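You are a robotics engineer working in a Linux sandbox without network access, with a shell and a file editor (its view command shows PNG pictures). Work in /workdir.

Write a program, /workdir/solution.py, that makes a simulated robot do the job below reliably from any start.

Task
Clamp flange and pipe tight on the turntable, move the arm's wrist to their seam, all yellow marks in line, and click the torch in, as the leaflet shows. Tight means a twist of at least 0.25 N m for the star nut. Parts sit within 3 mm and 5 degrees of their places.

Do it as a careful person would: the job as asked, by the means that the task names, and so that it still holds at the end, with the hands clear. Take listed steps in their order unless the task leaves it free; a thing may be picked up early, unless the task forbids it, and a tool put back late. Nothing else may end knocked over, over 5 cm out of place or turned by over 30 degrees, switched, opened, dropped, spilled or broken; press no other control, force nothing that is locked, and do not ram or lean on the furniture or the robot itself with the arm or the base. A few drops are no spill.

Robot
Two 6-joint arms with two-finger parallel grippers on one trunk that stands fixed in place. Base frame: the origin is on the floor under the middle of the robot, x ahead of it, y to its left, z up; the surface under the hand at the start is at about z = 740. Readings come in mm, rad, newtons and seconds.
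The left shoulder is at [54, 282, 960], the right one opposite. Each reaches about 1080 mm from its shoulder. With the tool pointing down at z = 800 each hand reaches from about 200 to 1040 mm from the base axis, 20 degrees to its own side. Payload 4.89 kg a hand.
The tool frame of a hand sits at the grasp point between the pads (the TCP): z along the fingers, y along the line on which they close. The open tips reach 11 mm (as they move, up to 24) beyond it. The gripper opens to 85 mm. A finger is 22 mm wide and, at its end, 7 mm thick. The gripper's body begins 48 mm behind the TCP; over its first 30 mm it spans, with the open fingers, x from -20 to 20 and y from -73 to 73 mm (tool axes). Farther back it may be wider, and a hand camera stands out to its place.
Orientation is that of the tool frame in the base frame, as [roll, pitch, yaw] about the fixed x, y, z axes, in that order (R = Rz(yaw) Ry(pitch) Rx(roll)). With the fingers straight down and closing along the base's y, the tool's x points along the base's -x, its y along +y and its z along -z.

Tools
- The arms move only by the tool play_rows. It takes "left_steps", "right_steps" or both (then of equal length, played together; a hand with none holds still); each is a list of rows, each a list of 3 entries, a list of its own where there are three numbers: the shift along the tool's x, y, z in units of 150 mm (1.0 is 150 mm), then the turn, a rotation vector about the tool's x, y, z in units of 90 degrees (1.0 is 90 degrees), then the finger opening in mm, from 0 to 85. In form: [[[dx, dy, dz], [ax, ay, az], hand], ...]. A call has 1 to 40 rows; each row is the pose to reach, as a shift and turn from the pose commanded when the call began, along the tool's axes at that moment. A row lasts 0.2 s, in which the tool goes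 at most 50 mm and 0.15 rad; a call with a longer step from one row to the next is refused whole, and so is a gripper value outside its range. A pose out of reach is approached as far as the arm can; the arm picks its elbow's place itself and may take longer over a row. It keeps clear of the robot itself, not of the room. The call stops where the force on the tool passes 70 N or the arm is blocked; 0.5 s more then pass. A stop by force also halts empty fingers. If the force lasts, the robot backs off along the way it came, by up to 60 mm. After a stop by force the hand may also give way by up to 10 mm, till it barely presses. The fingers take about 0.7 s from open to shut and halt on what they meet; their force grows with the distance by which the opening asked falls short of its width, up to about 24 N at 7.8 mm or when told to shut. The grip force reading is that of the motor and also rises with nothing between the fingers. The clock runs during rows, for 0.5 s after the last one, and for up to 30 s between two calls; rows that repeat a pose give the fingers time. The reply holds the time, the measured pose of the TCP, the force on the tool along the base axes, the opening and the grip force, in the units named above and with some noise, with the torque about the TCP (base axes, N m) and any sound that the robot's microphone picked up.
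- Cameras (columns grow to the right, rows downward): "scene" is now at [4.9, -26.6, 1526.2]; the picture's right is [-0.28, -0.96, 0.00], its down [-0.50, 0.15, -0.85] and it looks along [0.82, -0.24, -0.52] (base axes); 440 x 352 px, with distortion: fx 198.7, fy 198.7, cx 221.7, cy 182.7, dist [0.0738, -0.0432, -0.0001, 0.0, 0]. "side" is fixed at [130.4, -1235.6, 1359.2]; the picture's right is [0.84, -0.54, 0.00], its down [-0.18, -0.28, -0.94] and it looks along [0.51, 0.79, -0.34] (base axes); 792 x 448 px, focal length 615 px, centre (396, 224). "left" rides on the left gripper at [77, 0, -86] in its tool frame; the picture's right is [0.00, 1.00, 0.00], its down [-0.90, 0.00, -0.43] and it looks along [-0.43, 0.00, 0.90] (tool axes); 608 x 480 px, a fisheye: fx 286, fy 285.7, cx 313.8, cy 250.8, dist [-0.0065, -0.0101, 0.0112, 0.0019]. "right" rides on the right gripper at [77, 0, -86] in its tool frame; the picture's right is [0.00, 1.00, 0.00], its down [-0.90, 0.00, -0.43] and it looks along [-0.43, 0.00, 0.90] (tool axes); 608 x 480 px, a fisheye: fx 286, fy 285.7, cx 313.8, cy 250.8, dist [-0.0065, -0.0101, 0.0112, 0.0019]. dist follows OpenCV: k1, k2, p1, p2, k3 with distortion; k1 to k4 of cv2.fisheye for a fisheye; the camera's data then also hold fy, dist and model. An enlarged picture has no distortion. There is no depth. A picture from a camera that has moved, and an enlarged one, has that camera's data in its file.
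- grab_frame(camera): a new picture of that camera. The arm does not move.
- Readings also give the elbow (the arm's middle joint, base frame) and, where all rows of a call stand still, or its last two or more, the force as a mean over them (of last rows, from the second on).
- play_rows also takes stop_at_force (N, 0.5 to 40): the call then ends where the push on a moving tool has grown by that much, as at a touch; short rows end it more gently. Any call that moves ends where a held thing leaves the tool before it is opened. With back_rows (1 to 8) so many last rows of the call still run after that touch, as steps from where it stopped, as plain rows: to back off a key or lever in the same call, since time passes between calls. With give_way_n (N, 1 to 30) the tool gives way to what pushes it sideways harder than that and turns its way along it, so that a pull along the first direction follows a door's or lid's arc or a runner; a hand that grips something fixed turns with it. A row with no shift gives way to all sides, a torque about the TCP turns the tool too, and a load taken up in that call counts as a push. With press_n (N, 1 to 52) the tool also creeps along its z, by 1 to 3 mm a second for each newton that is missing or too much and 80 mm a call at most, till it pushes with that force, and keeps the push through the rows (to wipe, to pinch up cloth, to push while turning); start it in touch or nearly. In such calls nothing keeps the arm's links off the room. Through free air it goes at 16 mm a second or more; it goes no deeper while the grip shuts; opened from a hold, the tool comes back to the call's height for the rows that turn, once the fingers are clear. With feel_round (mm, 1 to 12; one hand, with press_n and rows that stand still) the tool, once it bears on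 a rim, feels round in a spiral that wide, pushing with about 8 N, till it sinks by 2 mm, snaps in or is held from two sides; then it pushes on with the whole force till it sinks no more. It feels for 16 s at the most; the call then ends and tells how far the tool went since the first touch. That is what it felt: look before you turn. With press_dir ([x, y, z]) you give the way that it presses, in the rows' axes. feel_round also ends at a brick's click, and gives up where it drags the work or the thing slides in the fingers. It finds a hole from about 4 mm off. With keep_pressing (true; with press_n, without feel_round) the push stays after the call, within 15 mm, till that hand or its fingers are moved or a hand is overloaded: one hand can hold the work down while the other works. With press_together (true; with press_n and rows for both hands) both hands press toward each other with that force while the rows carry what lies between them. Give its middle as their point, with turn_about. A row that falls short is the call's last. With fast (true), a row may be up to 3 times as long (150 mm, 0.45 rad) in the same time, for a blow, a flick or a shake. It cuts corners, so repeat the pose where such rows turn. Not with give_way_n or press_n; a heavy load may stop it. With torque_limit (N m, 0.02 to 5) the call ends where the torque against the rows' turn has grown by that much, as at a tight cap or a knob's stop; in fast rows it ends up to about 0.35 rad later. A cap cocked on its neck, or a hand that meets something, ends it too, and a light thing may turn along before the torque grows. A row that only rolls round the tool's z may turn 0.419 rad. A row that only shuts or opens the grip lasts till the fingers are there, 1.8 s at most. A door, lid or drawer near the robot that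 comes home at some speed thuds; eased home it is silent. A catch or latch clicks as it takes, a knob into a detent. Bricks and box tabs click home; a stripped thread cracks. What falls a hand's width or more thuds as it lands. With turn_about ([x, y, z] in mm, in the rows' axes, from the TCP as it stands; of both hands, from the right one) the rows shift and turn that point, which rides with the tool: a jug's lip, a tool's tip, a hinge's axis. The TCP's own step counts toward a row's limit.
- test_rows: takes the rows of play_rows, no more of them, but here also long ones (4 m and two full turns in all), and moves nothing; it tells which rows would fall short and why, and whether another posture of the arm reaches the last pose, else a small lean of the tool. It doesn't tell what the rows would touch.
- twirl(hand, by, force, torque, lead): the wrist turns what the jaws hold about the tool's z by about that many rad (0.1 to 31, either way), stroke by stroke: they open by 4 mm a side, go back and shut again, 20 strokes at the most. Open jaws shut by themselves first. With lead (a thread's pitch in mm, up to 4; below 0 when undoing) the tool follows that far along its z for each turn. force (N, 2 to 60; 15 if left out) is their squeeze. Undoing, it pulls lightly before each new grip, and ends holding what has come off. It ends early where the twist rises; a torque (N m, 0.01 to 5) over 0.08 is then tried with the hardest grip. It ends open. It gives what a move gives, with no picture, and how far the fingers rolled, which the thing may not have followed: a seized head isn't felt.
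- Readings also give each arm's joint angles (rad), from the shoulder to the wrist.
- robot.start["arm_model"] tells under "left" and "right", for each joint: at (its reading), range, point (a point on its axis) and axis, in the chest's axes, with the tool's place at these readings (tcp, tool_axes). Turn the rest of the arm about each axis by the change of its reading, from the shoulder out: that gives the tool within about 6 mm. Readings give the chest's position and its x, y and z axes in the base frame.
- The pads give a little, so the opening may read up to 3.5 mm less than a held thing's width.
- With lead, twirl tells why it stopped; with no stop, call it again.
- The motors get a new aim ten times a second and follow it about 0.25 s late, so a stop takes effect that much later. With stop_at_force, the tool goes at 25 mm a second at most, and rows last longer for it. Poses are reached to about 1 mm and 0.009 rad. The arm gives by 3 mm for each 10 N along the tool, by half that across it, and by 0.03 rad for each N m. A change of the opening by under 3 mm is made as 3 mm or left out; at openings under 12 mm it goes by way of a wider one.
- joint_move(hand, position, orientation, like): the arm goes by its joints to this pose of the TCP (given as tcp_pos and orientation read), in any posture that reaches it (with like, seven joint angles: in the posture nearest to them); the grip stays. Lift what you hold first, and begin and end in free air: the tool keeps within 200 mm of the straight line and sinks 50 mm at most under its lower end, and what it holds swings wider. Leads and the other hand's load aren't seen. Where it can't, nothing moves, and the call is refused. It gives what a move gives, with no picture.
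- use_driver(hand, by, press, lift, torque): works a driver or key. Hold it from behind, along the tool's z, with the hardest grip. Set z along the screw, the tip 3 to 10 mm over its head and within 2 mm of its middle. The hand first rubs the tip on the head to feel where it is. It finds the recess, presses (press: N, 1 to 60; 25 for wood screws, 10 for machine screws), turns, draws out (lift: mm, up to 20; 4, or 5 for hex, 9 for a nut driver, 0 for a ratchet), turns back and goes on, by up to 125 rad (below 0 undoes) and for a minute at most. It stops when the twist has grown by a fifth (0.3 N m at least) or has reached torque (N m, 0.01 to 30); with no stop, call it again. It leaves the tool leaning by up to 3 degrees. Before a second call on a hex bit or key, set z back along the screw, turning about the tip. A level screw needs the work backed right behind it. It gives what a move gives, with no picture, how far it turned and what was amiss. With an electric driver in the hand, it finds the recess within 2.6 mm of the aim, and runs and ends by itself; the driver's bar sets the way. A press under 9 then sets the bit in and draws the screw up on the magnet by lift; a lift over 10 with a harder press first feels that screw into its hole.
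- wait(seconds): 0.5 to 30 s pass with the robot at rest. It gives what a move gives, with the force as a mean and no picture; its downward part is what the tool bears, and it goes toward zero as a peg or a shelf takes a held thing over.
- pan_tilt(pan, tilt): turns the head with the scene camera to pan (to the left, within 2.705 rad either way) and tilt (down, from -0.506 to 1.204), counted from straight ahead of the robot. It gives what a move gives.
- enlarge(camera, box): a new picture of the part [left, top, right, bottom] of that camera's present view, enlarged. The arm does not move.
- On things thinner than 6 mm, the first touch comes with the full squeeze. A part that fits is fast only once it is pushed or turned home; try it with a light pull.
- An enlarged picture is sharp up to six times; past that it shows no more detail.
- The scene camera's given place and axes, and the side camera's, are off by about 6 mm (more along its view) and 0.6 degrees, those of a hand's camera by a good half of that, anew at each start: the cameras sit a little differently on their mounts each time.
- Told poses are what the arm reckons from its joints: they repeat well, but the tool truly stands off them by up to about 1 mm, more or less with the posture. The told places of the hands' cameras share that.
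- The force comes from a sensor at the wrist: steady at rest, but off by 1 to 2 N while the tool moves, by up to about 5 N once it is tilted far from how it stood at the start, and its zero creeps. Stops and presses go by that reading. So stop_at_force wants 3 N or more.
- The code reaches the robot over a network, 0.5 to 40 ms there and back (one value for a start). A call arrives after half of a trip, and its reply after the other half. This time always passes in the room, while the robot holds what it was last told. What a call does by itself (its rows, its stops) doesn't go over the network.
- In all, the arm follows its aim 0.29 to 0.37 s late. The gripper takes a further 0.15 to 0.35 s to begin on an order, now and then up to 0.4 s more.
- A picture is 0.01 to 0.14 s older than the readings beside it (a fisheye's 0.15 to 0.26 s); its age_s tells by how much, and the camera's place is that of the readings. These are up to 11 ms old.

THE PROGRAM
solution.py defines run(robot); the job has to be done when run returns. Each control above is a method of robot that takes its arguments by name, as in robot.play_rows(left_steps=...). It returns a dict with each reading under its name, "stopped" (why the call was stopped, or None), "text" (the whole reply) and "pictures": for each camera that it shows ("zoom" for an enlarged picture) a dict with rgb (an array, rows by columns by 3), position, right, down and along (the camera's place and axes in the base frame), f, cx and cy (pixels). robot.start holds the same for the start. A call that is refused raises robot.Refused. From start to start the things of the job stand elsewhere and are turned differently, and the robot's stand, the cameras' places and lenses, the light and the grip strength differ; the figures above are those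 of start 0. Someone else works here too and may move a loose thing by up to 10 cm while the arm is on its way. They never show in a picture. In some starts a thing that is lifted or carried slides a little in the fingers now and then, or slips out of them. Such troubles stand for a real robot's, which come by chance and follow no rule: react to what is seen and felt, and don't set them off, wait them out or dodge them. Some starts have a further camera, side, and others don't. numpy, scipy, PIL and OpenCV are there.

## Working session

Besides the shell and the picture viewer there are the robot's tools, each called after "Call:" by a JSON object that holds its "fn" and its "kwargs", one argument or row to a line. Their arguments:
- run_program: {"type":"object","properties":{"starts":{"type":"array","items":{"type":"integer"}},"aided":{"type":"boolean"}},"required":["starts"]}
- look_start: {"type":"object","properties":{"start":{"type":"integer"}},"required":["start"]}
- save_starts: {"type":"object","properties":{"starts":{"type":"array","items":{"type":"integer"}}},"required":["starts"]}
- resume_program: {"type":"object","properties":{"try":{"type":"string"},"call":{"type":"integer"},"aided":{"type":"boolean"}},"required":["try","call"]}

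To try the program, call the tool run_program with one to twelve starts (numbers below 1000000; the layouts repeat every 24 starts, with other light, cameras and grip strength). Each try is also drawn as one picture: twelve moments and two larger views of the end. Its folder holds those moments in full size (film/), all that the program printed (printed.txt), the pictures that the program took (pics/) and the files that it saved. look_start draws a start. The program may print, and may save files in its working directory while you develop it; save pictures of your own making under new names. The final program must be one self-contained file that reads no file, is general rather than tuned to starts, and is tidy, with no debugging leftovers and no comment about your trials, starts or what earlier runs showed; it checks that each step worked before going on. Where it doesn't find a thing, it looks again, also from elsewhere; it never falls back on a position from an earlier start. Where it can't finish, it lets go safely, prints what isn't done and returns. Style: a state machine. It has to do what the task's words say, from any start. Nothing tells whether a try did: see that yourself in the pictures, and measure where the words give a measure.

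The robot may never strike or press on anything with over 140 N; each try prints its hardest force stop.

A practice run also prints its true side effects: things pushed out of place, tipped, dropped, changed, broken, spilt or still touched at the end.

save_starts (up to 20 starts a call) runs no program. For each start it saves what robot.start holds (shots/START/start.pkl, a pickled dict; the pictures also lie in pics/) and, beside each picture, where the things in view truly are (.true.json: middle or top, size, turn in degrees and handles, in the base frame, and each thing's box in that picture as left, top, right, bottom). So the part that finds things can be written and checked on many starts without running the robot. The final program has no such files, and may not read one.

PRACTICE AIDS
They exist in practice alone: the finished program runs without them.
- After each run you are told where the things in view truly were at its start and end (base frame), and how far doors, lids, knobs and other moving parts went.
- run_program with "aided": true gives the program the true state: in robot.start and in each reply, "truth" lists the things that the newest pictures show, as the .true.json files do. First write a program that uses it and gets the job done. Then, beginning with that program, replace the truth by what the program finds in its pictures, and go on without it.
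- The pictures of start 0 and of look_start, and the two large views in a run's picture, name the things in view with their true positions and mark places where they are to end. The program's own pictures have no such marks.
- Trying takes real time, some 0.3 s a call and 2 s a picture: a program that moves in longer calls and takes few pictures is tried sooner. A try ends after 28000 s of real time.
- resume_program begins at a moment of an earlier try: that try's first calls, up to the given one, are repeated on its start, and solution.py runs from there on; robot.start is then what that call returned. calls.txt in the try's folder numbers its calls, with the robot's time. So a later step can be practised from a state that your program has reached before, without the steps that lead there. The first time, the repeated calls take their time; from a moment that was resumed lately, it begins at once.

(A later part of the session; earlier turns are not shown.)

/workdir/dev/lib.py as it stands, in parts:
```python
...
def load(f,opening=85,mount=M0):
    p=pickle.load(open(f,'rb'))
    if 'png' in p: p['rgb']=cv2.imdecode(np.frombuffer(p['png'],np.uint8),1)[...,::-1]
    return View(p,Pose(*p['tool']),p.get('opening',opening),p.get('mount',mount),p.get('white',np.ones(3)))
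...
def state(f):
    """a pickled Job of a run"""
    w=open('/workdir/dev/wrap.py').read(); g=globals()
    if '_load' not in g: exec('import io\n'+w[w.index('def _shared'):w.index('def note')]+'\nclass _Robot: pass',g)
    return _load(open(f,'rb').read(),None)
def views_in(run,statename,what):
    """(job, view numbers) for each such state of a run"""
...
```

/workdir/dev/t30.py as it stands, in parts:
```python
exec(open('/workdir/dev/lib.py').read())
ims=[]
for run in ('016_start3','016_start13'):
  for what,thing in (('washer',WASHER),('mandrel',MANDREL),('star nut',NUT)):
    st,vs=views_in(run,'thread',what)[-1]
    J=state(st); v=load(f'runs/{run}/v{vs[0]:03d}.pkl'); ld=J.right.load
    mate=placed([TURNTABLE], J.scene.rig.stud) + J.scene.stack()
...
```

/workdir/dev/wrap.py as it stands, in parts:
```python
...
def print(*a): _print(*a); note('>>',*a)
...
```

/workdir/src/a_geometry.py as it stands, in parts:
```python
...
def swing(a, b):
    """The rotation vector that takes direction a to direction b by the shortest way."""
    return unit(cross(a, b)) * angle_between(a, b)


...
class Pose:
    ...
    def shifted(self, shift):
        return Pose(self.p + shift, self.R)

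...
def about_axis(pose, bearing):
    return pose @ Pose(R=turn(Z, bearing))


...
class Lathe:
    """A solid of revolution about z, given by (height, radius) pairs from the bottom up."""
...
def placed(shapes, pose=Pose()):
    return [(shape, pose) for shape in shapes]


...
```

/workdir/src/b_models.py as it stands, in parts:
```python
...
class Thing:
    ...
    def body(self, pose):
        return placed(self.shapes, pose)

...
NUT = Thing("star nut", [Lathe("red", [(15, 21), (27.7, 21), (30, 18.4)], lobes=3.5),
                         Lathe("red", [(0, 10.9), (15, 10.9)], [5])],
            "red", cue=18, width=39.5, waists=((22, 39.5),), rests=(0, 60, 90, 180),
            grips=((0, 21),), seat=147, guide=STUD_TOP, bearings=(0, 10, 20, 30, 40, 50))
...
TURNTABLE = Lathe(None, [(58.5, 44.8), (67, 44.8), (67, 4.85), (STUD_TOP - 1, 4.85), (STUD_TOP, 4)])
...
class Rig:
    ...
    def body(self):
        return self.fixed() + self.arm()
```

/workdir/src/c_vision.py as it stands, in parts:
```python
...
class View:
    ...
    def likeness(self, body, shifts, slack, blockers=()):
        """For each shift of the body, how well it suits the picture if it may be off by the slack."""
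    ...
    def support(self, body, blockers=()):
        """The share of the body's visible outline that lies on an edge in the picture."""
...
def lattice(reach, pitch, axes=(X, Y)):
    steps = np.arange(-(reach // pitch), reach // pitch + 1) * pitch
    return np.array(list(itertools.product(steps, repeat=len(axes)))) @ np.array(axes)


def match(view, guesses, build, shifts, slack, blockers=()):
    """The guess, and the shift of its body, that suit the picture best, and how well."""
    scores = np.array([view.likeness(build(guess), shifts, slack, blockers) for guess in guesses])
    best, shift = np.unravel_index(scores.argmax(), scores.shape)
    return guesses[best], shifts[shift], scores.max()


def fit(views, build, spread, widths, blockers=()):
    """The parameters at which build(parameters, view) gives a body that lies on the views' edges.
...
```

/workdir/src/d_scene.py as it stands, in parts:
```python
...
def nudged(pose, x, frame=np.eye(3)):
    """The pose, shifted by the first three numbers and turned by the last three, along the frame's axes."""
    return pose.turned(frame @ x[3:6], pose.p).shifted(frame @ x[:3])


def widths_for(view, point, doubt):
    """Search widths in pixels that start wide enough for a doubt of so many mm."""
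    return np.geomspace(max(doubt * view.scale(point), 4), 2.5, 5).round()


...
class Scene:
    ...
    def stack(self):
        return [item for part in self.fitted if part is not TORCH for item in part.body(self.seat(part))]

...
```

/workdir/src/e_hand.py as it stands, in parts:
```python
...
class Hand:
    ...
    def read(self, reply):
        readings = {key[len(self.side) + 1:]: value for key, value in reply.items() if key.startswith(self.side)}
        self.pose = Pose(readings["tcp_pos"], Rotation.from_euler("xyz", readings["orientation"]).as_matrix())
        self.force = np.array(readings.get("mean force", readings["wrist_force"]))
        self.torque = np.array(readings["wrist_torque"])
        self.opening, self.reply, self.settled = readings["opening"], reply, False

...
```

View /workdir/my/t30.png

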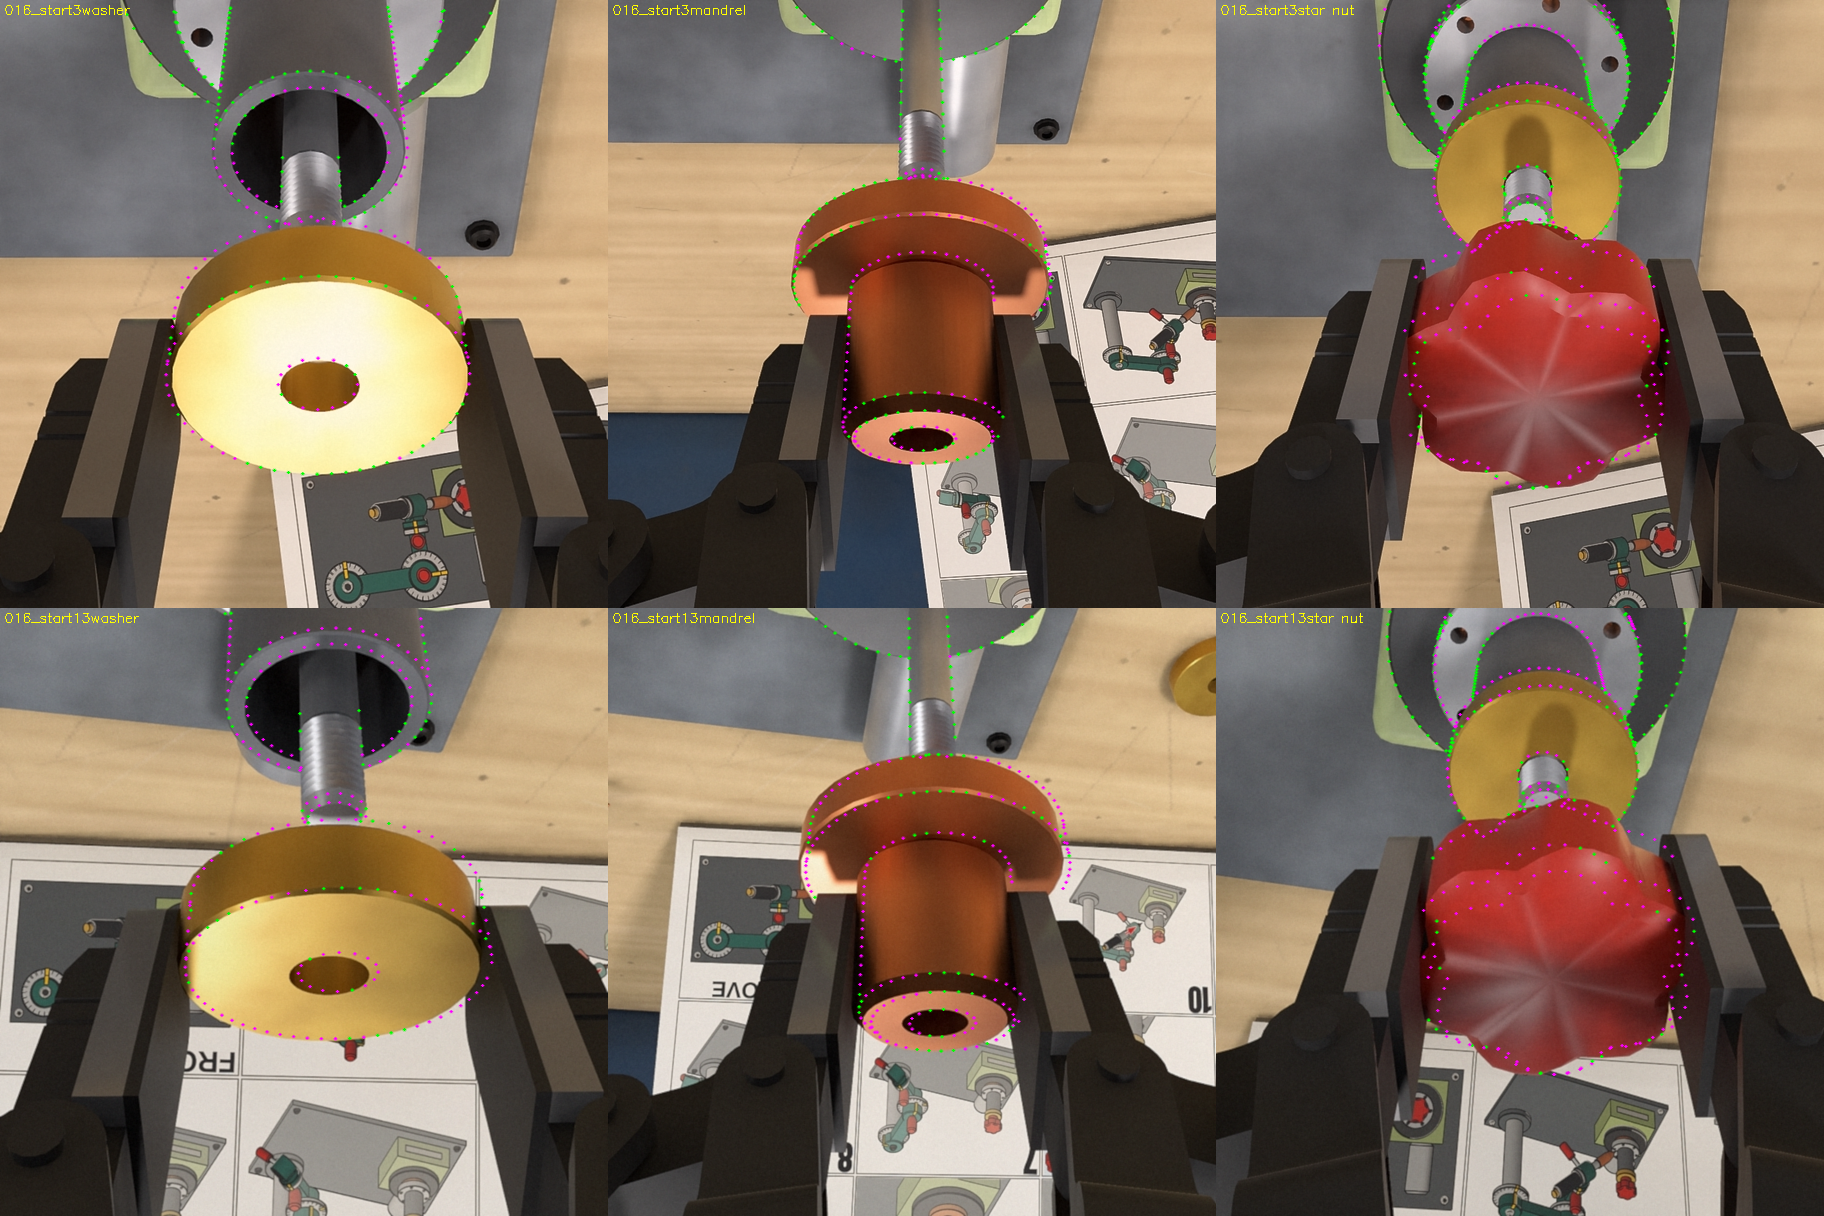

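```bash
cd /workdir && for s in 3 5 8 13; do echo "#### $s"; awk '/^== thread/{f=1;print} /^== check_seat|^== tighten|^== recover/{f=0} f && !/view|^==/' runs/016_start$s/log.txt | cut -c1-150 | sed -E 's/np.float32//g; s/stopped in row.*/STOP/; s/load ([a-z ]+)\[[^]]*\]/load \1/' ; done | head -150
```

```text
#### 3
== thread mandrel call 32
 33   43.5 r [ 815.8 -230.2  217.6] z [0.43, -0.01, -0.9] q6 4 F [-0.6  0.  -2.5] T [0.02, -0.09, 0.02] op 26.5 
 34   44.5 r [ 815.6 -230.2  217.3] z [0.43, -0.01, -0.9] q6 5 F [-0.5 -0.1 -2.5] T [0.06, -0.08, 0.05] op 26.5 
load mandrel  moved [-0.4 -0.5  0.1] [ 0.1 -0.1 -0. ] mate [-0.2 -0.1 -0.1]
 36   46.8 r [ 815.4 -230.2  211.4] z [0.42, -0.0, -0.91] q6 4 F [-0.3  0.1 -2.5] T [0.02, -0.04, 0.02] op 26.5 
 37   51.5 r [ 816.7 -229.8  112.4] z [0.42, -0.0, -0.91] q6 5 F [ 3.2 -0.2 -1.1] T [0.07, -0.1, 0.05] op 26.5 
thread: above seat 7.0 short 6.5 side [ 1.2 -0.1]
 38   52.7 r [ 815.5 -229.6  112. ] z [0.42, -0.0, -0.91] q6 5 F [ 1.1 -0.  -0.7] T [0.06, -0.04, 0.03] op 42.8 
 39   54.4 r [ 815.6 -229.8  217.1] z [0.42, -0.0, -0.91] q6 5 F [-0.6  0.1 -1. ] T [0.02, -0.15, 0.01] op 42.8 
== thread flange call 48
 49   70.4 r [ 815.8 -230.   203.3] z [0.42, -0.0, -0.91] q6 5 F [-0.2 -0.2 -1.8] T [0.03, -0.02, 0.04] op 57.5 
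 50   71.5 r [ 815.8 -229.9  203.3] z [0.42, -0.0, -0.91] q6 5 F [-0.1  0.  -1.8] T [0.05, 0.01, 0.05] op 57.5 
load flange  moved [-0.5  0.4 -0.1] [-0.1 -0.3  0.1] mate [ 0.4 -0.1  0.1]
 52   73.8 r [ 816.3 -230.   196.9] z [0.42, -0.0, -0.91] q6 5 F [-0.5 -0.2 -2. ] T [0.05, -0.08, 0.04] op 57.5 
 53   78.1 r [ 815.7 -229.9  112. ] z [0.42, -0.0, -0.91] q6 5 F [-0.3  0.4 -1.9] T [-0.01, -0.06, 0.02] op 57.5 
thread: above seat 12.4 short 12.5 side [-0.2 -0.1]
 54   79.4 r [ 815.7 -229.8  111.9] z [0.42, -0.01, -0.91] q6 5 F [-0.2  0.  -0.8] T [0.01, -0.03, 0.02] op 74.1 
 55   80.9 r [ 815.8 -229.8  203.4] z [0.42, -0.01, -0.91] q6 5 F [-0.6 -0.3 -0.9] T [0.07, -0.13, 0.03] op 74.1 
== thread pipe call 64
 65   97.0 r [ 818.6 -229.5  222.7] z [0.21, -0.0, -0.98] q6 5 F [-0.1  0.1 -1.3] T [-0.01, -0.03, 0.04] op 33.6 
 66   98.0 r [ 818.6 -229.5  222.5] z [0.21, -0.0, -0.98] q6 5 F [ 0.   0.1 -0.9] T [0.03, 0.02, 0.04] op 33.6 
load pipe  moved [-0.4  0.4 -0. ] [-0.1  0.5  0. ] mate [ 0.3 -0.2 -0. ]
 68  100.5 r [ 818.4 -230.2  217. ] z [0.22, -0.01, -0.98] q6 5 F [-0.3  0.1 -1. ] T [0.0, -0.03, 0.01] op 33.6 
 69  104.7 r [ 818.7 -230.1  130.8] z [0.22, -0.0, -0.98] q6 5 F [-0.8 -0.4  4.1] T [0.07, -0.01, 0.03] op 33.6 
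thread: above seat -0.1 short 0 side [ 0.5 -0.2]
 70  106.7 r [ 818.8 -230.1  130.8] z [0.22, -0.0, -0.98] q6 5 F [-0.3 -0.3  0.2] T [0.01, -0.07, 0.03] op 50.0 
 71  108.1 r [ 817.7 -230.2  219.6] z [0.22, -0.0, -0.98] q6 5 F [-0.4  0.  -0.4] T [0.01, -0.08, 0.01] op 50.0 
== thread washer call 80
 81  122.8 r [ 817.7 -228.7  205.2] z [0.21, -0.0, -0.98] q6 5 F [-0.6 -0.2 -1.3] T [0.02, -0.11, 0.02] op 40.0 
 82  123.8 r [ 817.5 -228.8  205.1] z [0.21, -0.0, -0.98] q6 5 F [-0.9 -0.1 -1.3] T [0.03, -0.13, 0.02] op 40.0 
load washer  moved [-1.4  0.3  1.4] [-0.1  0.6  0. ] mate [ 0.2 -0.2  0. ]
 84  125.9 r [ 816.5 -229.4  200.7] z [0.22, -0.0, -0.98] q6 5 F [ 0.   0.2 -0.8] T [-0.01, 0.0, 0.03] op 40.0 
 85  128.2 r [ 817.4 -229.7  164. ] z [0.22, -0.0, -0.98] q6 5 F [3.2 0.  2.1] T [0.02, -0.05, 0.02] op 40.0 
thread: above seat -0.9 short 0 side [1.1 0.3]
 86  129.9 r [ 817.4 -229.7  164. ] z [0.22, -0.0, -0.98] q6 5 F [-0.1  0.1  0.3] T [-0.05, -0.03, 0.01] op 56.0 
 87  131.0 r [ 816.  -229.7  206.1] z [0.22, -0.0, -0.98] q6 5 F [-0.3  0.  -0.6] T [0.02, -0.06, 0.01] op 56.0 
== thread star nut call 96
 97  148.1 r [ 820.2 -228.3  208.5] z [-0.0, -0.0, -1.0] q6 5 F [0.  0.2 0.5] T [-0.02, -0.02, 0.0] op 38.4 
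 98  149.1 r [ 820.3 -228.5  208.3] z [-0.0, -0.0, -1.0] q6 4 F [-0.1  0.2  0.3] T [-0.05, -0.04, 0.0] op 38.4 
load star nut  moved [ 0.5  0.8 -0.6] [-0.5  0.2 -0. ] mate [ 0.4  0.  -0. ]
100  153.6 r [ 820.8 -228.6  202.1] z [0.0, -0.01, -1.0] q6 5 F [ 0.   0.2 -0.1] T [-0.03, -0.01, 0.0] op 38.4 
101  155.3 r [ 820.8 -229.8  185.5] z [0.0, -0.01, -1.0] q6 5 F [-0.5 -0.4  0.6] T [0.02, -0.02, -0.01] op 38.4 STOP
thread: above seat 9.4 short 0 side [ 0.  -0.1]
#### 5
== thread mandrel call 32
 33   42.7 r [ 815.1 -180.9  216. ] z [0.42, 0.07, -0.91] q6 -2 F [ 1.4  2.  -1.5] T [-0.27, 0.26, -0.06] op 26.5 
 34   43.7 r [ 815.1 -181.   216.2] z [0.42, 0.07, -0.91] q6 -2 F [ 1.3  1.9 -1.4] T [-0.25, 0.26, -0.05] op 26.5 
load mandrel  moved [-0.5 -0.1 -0.2] [-0.  -0.3  0. ] mate [ 0.2 -0.3  0. ]
 36   45.9 r [ 815.3 -180.8  210.1] z [0.42, 0.07, -0.91] q6 -2 F [ 1.8  1.7 -1.3] T [-0.25, 0.31, -0.04] op 26.5 
 37   49.8 r [ 816.7 -181.   137.2] z [0.42, 0.07, -0.91] q6 -2 F [ 4.4  1.6 -1.9] T [-0.21, 0.18, -0.04] op 26.5 STOP
thread: above seat 32.4 short 7.5 side [1.3 0.2]
 38   53.6 r [ 815.6 -180.5  216.6] z [0.41, 0.07, -0.91] q6 -2 F [ 1.1  1.5 -1.9] T [-0.19, 0.21, -0.06] op 25.7 
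 39   54.5 r [ 814.1 -180.5  217.1] z [0.41, 0.07, -0.91] q6 -2 F [ 1.9  1.5 -2.1] T [-0.2, 0.29, -0.03] op 25.7 
 40   55.5 r [ 814.2 -180.6  217.1] z [0.41, 0.08, -0.91] q6 -2 F [ 2.1  1.3 -2.1] T [-0.18, 0.29, -0.03] op 25.7 
load mandrel  moved [-0.8 -0.1  1.3] [-0.5 -2.8  0.2] mate [ 0.3 -0.6  0.1]
 42   57.8 r [ 814.7 -180.3  211.8] z [0.37, 0.05, -0.93] q6 -2 F [ 1.6  2.2 -2.2] T [-0.3, 0.23, -0.06] op 25.7 
 43   59.5 r [ 815.7 -180.4  196.4] z [0.37, 0.06, -0.93] q6 -2 F [ 1.8  1.3 -2.3] T [-0.18, 0.25, -0.02] op 25.7 STOP
 44   70.1 r [ 817.9 -180.4  117.3] z [0.37, 0.05, -0.93] q6 -2 F [ 1.9  1.5 -0.3] T [-0.26, 0.17, -0.06] op 25.7 the right tool went since the first 
 45   71.0 r [ 817.6 -180.2  112.8] z [0.37, 0.06, -0.93] q6 -2 F [ 0.8  1.6 -1.1] T [-0.24, 0.19, -0.03] op 25.7 
thread: above seat 6.9 short 7.5 side [1.6 0.7]
 46   72.4 r [ 817.6 -180.2  112.8] z [0.37, 0.06, -0.93] q6 -2 F [ 1.1  1.9 -0.2] T [-0.29, 0.13, -0.06] op 42.4 
 47   74.0 r [ 815.2 -180.9  216.6] z [0.37, 0.06, -0.93] q6 -2 F [1.4 1.6 0.1] T [-0.21, 0.22, -0.05] op 42.4 
== thread flange call 56
 57   92.0 r [ 814.6 -181.8  201.6] z [0.41, 0.07, -0.91] q6 -3 F [ 1.3  2.  -1. ] T [-0.25, 0.24, -0.06] op 57.5 
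 58   93.0 r [ 814.6 -181.8  201.1] z [0.41, 0.07, -0.91] q6 -3 F [ 0.9  1.8 -1.3] T [-0.2, 0.18, -0.04] op 57.5 
load flange  moved [-0.5 -1.1 -0.2] [-0.1 -0.2  0. ] mate [ 0.5 -0.2  0.1]
 60   95.3 r [ 813.9 -180.7  194.9] z [0.42, 0.07, -0.91] q6 -3 F [ 2.3  1.8 -2.1] T [-0.23, 0.29, -0.05] op 57.5 
 61   99.4 r [ 814.8 -181.3  117.6] z [0.42, 0.07, -0.91] q6 -3 F [ 3.2  1.7 -2.4] T [-0.21, 0.18, -0.05] op 57.5 STOP
thread: above seat 19.8 short 13.5 side [ 0.  -0.2]
 62  103.4 r [ 814.7 -180.9  202.4] z [0.42, 0.07, -0.91] q6 -3 F [ 1.4  1.4 -2.3] T [-0.19, 0.18, -0.03] op 57.5 
 63  104.2 r [ 813.9 -180.8  201.8] z [0.42, 0.07, -0.91] q6 -3 F [ 1.7  2.  -1.8] T [-0.25, 0.23, -0.08] op 57.5 
 64  105.2 r [ 814.1 -180.9  202. ] z [0.42, 0.07, -0.91] q6 -3 F [ 1.7  1.9 -1.7] T [-0.24, 0.21, -0.08] op 57.5 
load flange  moved [-0.8 -0.2  0.3] [ 0.1 -5.  -0. ] mate [ 0.5 -0.3  0.1]
 66  107.5 r [ 815.6 -180.6  197. ] z [0.33, 0.06, -0.94] q6 -3 F [ 1.7  1.5 -0.5] T [-0.21, 0.3, -0.02] op 57.5 
 67  111.5 r [ 816.4 -180.8  114.9] z [0.33, 0.06, -0.94] q6 -3 F [2.8 1.4 1.4] T [-0.27, 0.12, -0.04] op 57.2 
thread: above seat 16.7 short 14.5 side [0.6 0.1]
 68  112.7 r [ 815.4 -180.8  114.1] z [0.33, 0.06, -0.94] q6 -3 F [1.9 1.4 0.6] T [-0.23, 0.17, -0.03] op 74.0 
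 69  114.2 r [ 815.4 -180.8  202.6] z [0.33, 0.06, -0.94] q6 -3 F [0.6 1.3 0.6] T [-0.19, 0.13, -0.04] op 74.0 
== thread pipe call 78
 79  130.2 r [ 816.3 -180.5  223.9] z [0.2, 0.04, -0.98] q6 -3 F [ 0.7  1.9 -0.1] T [-0.28, 0.13, -0.01] op 33.2 
 80  131.2 r [ 816.4 -180.4  224.1] z [0.2, 0.04, -0.98] q6 -3 F [ 0.7  1.6 -0.2] T [-0.21, 0.16, 0.01] op 33.2 
load pipe  moved [-0.4 -0.1  0.2] [-0.1  0.6  0. ] mate [0.3 0.1 0. ]
 82  133.3 r [ 816.  -180.1  218.7] z [0.21, 0.04, -0.98] q6 -2 F [ 0.3  0.2 -0.2] T [-0.03, 0.08, 0.0] op 33.2 
 83  137.5 r [ 816.3 -180.8  132.1] z [0.22, 0.04, -0.98] q6 -3 F [3.2 0.5 3.9] T [-0.14, 0.09, -0.01] op 33.2 
thread: above seat 0.2 short 0 side [ 0.2 -0.2]
 84  139.2 r [ 816.3 -180.8  132.1] z [0.21, 0.04, -0.98] q6 -3 F [0.9 0.9 1. ] T [-0.14, 0.16, 0.0] op 50.0 
 85  140.6 r [ 815.6 -180.6  221.6] z [0.21, 0.04, -0.98] q6 -3 F [0.8 0.8 0.1] T [-0.11, 0.13, -0.01] op 50.0 
== thread washer call 94
 95  156.6 r [ 817.1 -182.   205.5] z [0.21, 0.05, -0.98] q6 -3 F [1.3 0.6 0.6] T [-0.1, 0.24, -0.01] op 39.2 
 96  157.6 r [ 817.1 -182.   205.5] z [0.21, 0.05, -0.98] q6 -3 F [1.4 0.5 0.5] T [-0.12, 0.23, 0.0] op 39.2 
load washer  moved [-1.2 -0.7  1. ] [-0.1  0.7  0. ] mate [0.4 0.3 0. ]
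 98  159.8 r [ 816.2 -181.1  200.3] z [0.22, 0.05, -0.97] q6 -3 F [0.7 0.9 0.4] T [-0.13, 0.14, 0.0] op 39.2 
 99  162.0 r [ 817.2 -180.8  164.2] z [0.23, 0.05, -0.97] q6 -3 F [4.1 0.8 4.3] T [-0.15, 0.19, 0.02] op 39.2 
thread: above seat -0.7 short 0 side [ 1.1 -0.3]
100  163.6 r [ 817.2 -180.7  164.2] z [0.23, 0.05, -0.97] q6 -3 F [1.2 0.7 1.3] T [-0.1, 0.21, 0.02] op 55.9 
101  164.7 r [ 814.9 -180.7  204.5] z [0.22, 0.05, -0.98] q6 -3 F [1.2 1.  0.4] T [-0.16, 0.19, 0.0] op 55.9 
== thread star nut call 110
111  179.7 r [ 819.4 -181.5  209.1] z [-0.0, 0.0, -1.0] q6 -2 F [0.2 0.3 0.5] T [-0.06, 0.03, -0.01] op 38.3 
112  180.7 r [ 819.4 -181.4  209.1] z [-0.0, 0.0, -1.0] q6 -2 F [0.2 0.2 0.3] T [-0.01, 0.03, -0.01] op 38.3 
load star nut  moved [ 0.8 -0.6 -1.1] [0.1 0.4 0. ] mate [0.6 0.2 0.1]
114  185.8 r [ 820.3 -180.6  202. ] z [0.01, 0.0, -1.0] q6 -2 F [0.9 0.4 0.3] T [-0.04, 0.11, -0.01] op 38.3 
115  187.4 r [ 821.1 -180.1  185.8] z [0.01, 0.0, -1.0] q6 -2 F [-0.5  1.1  1.8] T [-0.1, -0.05, 0.03] op 38.3 STOP
thread: above seat 9.7 short 0 side [ 0.2 -0.3]
#### 8
== thread mandrel call 32
 33   42.7 r [866.3 -31.7 216.7] z [0.39, 0.15, -0.91] q6 -3 F [ 1.4 -0.1 -2.3] T [0.03, 0.2, 0.06] op 26.1 
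 34   43.7 r [866.3 -31.6 216.6] z [0.39, 0.15, -0.91] q6 -3 F [ 1.1 -0.2 -2.3] T [0.04, 0.16, 0.06] op 26.1 
load mandrel  moved [-0.6 -0.2  1. ] [-0.3 -0.   0.2] mate [-0.2 -0.3 -0.1]
 36   45.9 r [865.2 -31.5 211.1] z [0.4, 0.14, -0.9] q6 -3 F [ 1.5 -0.2 -1.3] T [0.01, 0.28, 0.06] op 26.1 
 37   50.6 r [866.2 -31.4 112.7] z [0.4, 0.14, -0.9] q6 -3 F [ 4.7  0.  -0.9] T [0.05, 0.17, 0.07] op 26.1 
thread: above seat 7.3 short 7.5 side [1.2 0.4]
 38   51.9 r [865.2 -31.2 112.7] z [0.4, 0.14, -0.9] q6 -3 F [ 2.1 -0.1 -0.1] T [-0.02, 0.08, 0.03] op 42.2 
 39   53.5 r [865.  -31.4 216.9] z [0.4, 0.14, -0.9] q6 -3 F [ 1.5  0.1 -0.4] T [-0.01, 0.16, 0.04] op 42.2 
== thread flange call 48
 49   69.8 r [866.4 -31.8 202.5] z [0.4, 0.15, -0.91] q6 -3 F [ 1.4 -0.2 -1.9] T [0.02, 0.2, 0.07] op 58.1 
 50   70.9 r [866.6 -31.7 202.7] z [0.4, 0.15, -0.91] q6 -3 F [ 1.3 -0.1 -1.8] T [0.03, 0.18, 0.05] op 58.1 
load flange  moved [-0.3 -0.7  0.8] [ 0.  -0.3 -0. ] mate [0.1 0.  0. ]
 52   73.2 r [866.2 -31.3 197.7] z [0.39, 0.15, -0.91] q6 -3 F [ 1.3 -0.4 -1.6] T [0.06, 0.19, 0.08] op 58.1 
 53   77.5 r [866.3 -31.1 112.5] z [0.39, 0.15, -0.91] q6 -3 F [ 3.6 -0.6 -1. ] T [0.07, 0.17, 0.08] op 58.1 
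thread: above seat 12.4 short 12.5 side [0.5 0.3]
 54   78.7 r [866.3 -31.1 112.5] z [0.39, 0.15, -0.91] q6 -3 F [ 1.6 -0.8 -0.6] T [0.16, 0.16, 0.12] op 74.2 
 55   80.2 r [865.9 -31.1 203.2] z [0.39, 0.15, -0.91] q6 -3 F [ 0.8 -0.8  0.2] T [0.11, 0.12, 0.06] op 74.2 
== thread pipe call 92
 93  145.9 r [868.4 -31.1 222.7] z [0.2, 0.07, -0.98] q6 -3 F [ 0.9 -0.2 -1.1] T [0.03, 0.15, 0.03] op 33.3 
 94  146.9 r [868.6 -31.3 222.2] z [0.2, 0.07, -0.98] q6 -3 F [ 1.1  0.  -1.5] T [-0.01, 0.08, 0.01] op 33.3 
load pipe  moved [-0.4 -0.6  0.4] [-0.2  0.4  0. ] mate [0.5 0.1 0.1]
 96  149.1 r [867.5 -30.1 216.4] z [0.21, 0.07, -0.98] q6 -3 F [ 1.3  0.4 -1. ] T [-0.06, 0.21, 0.02] op 33.3 
 97  153.4 r [868.3 -30.7 130.6] z [0.21, 0.07, -0.98] q6 -3 F [0.7 0.  4.2] T [0.01, 0.24, 0.03] op 33.3 
thread: above seat -0.5 short 0 side [ 0.1 -0.2]
 98  155.6 r [868.3 -30.6 130.6] z [0.21, 0.07, -0.98] q6 -3 F [1.  0.2 1. ] T [0.0, 0.21, 0.03] op 49.5 
 99  157.0 r [868.3 -30.4 220.4] z [0.21, 0.07, -0.98] q6 -3 F [ 0.8  0.1 -0.9] T [0.01, 0.1, 0.0] op 49.5 
== thread washer call 108
109  171.6 r [867.5 -30.8 206. ] z [0.2, 0.07, -0.98] q6 -3 F [ 1.5 -0.7 -1.1] T [0.08, 0.22, 0.03] op 39.6 
110  172.6 r [867.6 -30.8 205.6] z [0.2, 0.07, -0.98] q6 -3 F [ 1.4 -0.5 -0.9] T [0.09, 0.24, 0.03] op 39.6 
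load washer  moved [-0.9 -0.5  1.5] [-0.1  0.8  0. ] mate [ 0.2 -0.1 -0. ]
112  174.8 r [866.3 -30.7 200.8] z [0.22, 0.07, -0.97] q6 -3 F [ 0.6 -0.6 -0.7] T [0.07, 0.1, 0.04] op 39.6 
113  177.1 r [867.3 -31.  164. ] z [0.22, 0.07, -0.97] q6 -3 F [3.9 0.3 3. ] T [0.0, 0.09, 0.03] op 39.6 
thread: above seat -0.5 short 0 side [0.9 0. ]
114  178.8 r [867.3 -31.  164. ] z [0.22, 0.06, -0.97] q6 -3 F [ 1.3 -0.4  0.9] T [0.04, 0.18, 0.03] op 56.1 
115  179.8 r [865.7 -30.8 203.6] z [0.21, 0.07, -0.98] q6 -3 F [ 0.5 -1.  -0.6] T [0.15, 0.08, 0.04] op 56.1 
== thread star nut call 141
142  228.8 r [867.4 -29.2 208.5] z [0.02, 0.03, -1.0] q6 -3 F [-0.8 -0.1 -0.4] T [0.0, -0.09, -0.02] op 39.6 
143  229.8 r [867.5 -29.1 208.5] z [0.02, 0.03, -1.0] q6 -3 F [-0.7 -0.2 -0.5] T [0.04, -0.12, -0.01] op 39.6 
load star nut  moved [ 0.1  0.9 -0.2] [0.4 0.1 0. ] mate [0.5 0.2 0.1]
145  234.4 r [868.5 -30.1 202.5] z [0.01, 0.03, -1.0] q6 -3 F [-0.8 -0.3 -0.5] T [0.03, -0.09, -0.02] op 39.6 
146  236.1 r [870.1 -30.7 187.1] z [0.0, 0.02, -1.0] q6 -3 F [1.  0.3 0.8] T [-0.06, 0.06, -0.02] op 39.6 STOP
thread: above seat 9.7 short 0 side [ 0.1 -1. ]
#### 13
== thread mandrel call 32
```

```bash
cd /workdir && export OMP_NUM_THREADS=1 && cat > dev/t31.py <<'EOF'
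exec(open('/workdir/dev/lib.py').read())
import dataclasses
note=lambda *a:None
def test(what,variants,runs=('016_start3','016_start5','016_start8','016_start13')):
  data=[]
  for run in runs:
    st,vs=[x for x in views_in(run,'thread',what) if x[1]][-1]
    J=state(st); v=load(f'runs/{run}/v{vs[0]:03d}.pkl'); data.append((J,v))
  for name,shapes in variants.items():
    out=[]
    for J,v in data:
        ld=J.right.load; th=dataclasses.replace(ld.thing,shapes=shapes) if shapes else ld.thing
        mate=placed([TURNTABLE], J.scene.rig.stud) + J.scene.stack()
        pose=v.tool@ld.pose; tool=v.tool
        pose=max((about_axis(pose,b) for b in th.bearings),key=lambda p:v.likeness(th.body(p),lattice(2,.5,(X,Y,Z)),.5).max())
        moved=lambda pose,x: about_axis(nudged(pose, x, tool.R), x[9])
        pose=pose.shifted(match(v,[pose],th.body,lattice(2,.5,(X,Y,Z)),.7)[1])
        x = fit([v], lambda x, _: th.body(moved(pose, x)) + [(s, p.shifted(x[6:9])) for s, p in mate],[6, 1, 6, 1, 4, 1, 0.5, 0.5, 0.3, 6], widths_for(v, pose.p, 2))
        P=moved(pose,x); out.append([*(P.p-(tool@ld.pose).p),*(tool.R.T@swing((tool@ld.pose).z,P.z))[:2],*x[6:9],v.support(th.body(P))])
    out=np.array(out); print(what,name,'mean',out.mean(0),'sd',out.std(0)[:3])
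L=Lathe
w=sys.argv[1]
if w=='a':
  test('washer',{'old':None,
   'both':[L("brass",[(0,19.3),(.6,19.9),(9.4,19.9),(10,19.3)],[5.25])],
   'both.8':[L("brass",[(0,19.1),(.8,19.9),(9.2,19.9),(10,19.1)],[5.25])],
   'both.5':[L("brass",[(0,19.45),(.5,19.95),(9.5,19.95),(10,19.45)],[5.25])],
   'single':[L("brass",[(.5,19.9),(10,19.45)],[5.25])],
   'single2':[L("brass",[(.5,19.9),(10,19.6)],[5.25])],})
  test('pipe',{'old':None,'s':[L("iron",[(0,16.78),(50,16.78)],[13.6])],'c':[L("iron",[(0,16.5),(.3,16.8),(49.7,16.8),(50,16.5)],[13.65])]})
  test('flange',{'old':None,'s':[L("steel", [(0, 28.9), (11.6, 28.9), (12, 28.5)], [13.6])],'c':[L("steel", [(0,28.4),(0.5, 28.9), (11.5, 28.9), (12, 28.4)], [13.6])]})
else:
  test('mandrel',{'old':None,
   's':[L("copper", [(0, 23.9), (8, 23.9), (8, 13.3), (34, 13.3), (36, 11.3)], [5.25])],
   'c':[L("copper", [(0,23.4),(.5, 23.9), (7.5, 23.9),(8,23.4), (8, 13.3), (34, 13.3), (36, 11.3)], [5.25])],
   'c2':[L("copper", [(.5, 23.9), (7.5, 23.9),(8,23.4), (8, 13.25), (34, 13.25), (36, 11.25)], [5.25])],
   'c3':[L("copper", [(0, 23.9), (7.4, 23.9),(8,23.3), (8, 13.2), (34, 13.2), (36, 11.2)], [5.25])],})
  test('star nut',{'old':None,'b':[Lathe("red", [(15, 21.2), (27.7, 21.2), (30, 18.6)], lobes=3.5),NUT.shapes[1]]})
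EOF
python dev/t31.py a > /tmp/a & python dev/t31.py b; wait; cat /tmp/a
```

```text
mandrel old mean [ 0.54 -0.32 -0.08 -0.12 -0.14 -0.04 -0.17 -0.03  0.86] sd [0.25 0.46 0.39]
mandrel s mean [ 0.4  -0.31 -0.01 -0.18 -0.22 -0.04 -0.17 -0.03  0.87] sd [0.23 0.5  0.36]
mandrel c mean [-0.64 -0.6   0.4  -0.05  0.04 -0.04 -0.17 -0.03  0.88] sd [0.31 0.49 0.37]
mandrel c2 mean [-0.6  -0.6   0.43 -0.05 -0.13 -0.04 -0.17 -0.03  0.88] sd [0.31 0.49 0.37]
mandrel c3 mean [-0.44 -0.59  0.45 -0.01 -0.41 -0.03 -0.17 -0.03  0.86] sd [0.31 0.49 0.37]
star nut old mean [-0.5  -0.02  0.69  0.12  0.24  0.52  0.11  0.05  0.71] sd [0.12 0.74 0.31]
star nut b mean [-0.04  0.09  0.03  0.05  0.49  0.52  0.11  0.05  0.72] sd [0.05 0.81 0.29]
washer old mean [ 1.46 -0.31 -0.82 -0.07  0.63  0.33 -0.03  0.05  0.98] sd [0.13 0.46 0.41]
washer both mean [-0.39 -0.58  0.77 -0.11 -0.28  0.33 -0.03  0.05  0.95] sd [0.33 0.62 0.39]
washer both.8 mean [-0.79 -0.64  1.1  -0.06 -0.71  0.34 -0.03  0.05  0.85] sd [0.51 0.67 0.41]
washer both.5 mean [ 0.07 -0.5   0.37 -0.15 -0.17  0.33 -0.03  0.05  0.94] sd [0.25 0.58 0.42]
washer single mean [-0.03 -0.52  0.42 -0.12 -0.05  0.33 -0.03  0.05  0.96] sd [0.25 0.57 0.39]
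washer single2 mean [ 0.1  -0.51  0.28 -0.13  0.29  0.34 -0.03  0.05  0.97] sd [0.2  0.57 0.37]
pipe old mean [ 0.55 -0.21 -0.08 -0.19  0.5   0.41  0.02  0.05  0.92] sd [0.15 0.47 0.17]
pipe s mean [ 0.36 -0.25  0.09 -0.19  0.42  0.41  0.02  0.05  0.93] sd [0.16 0.48 0.17]
pipe c mean [ 0.01 -0.33  0.38 -0.17  0.28  0.41  0.02  0.05  0.85] sd [0.17 0.55 0.16]
flange old mean [ 0.71 -0.5   0.07 -0.06 -0.24  0.33 -0.02  0.09  0.93] sd [0.2  0.53 0.37]
flange s mean [ 0.34 -0.57  0.27 -0.07 -0.25  0.33 -0.03  0.09  0.93] sd [0.21 0.56 0.36]
flange c mean [-0.27 -0.69  0.58 -0.07 -0.09  0.33 -0.02  0.09  0.93] sd [0.26 0.61 0.36]
```

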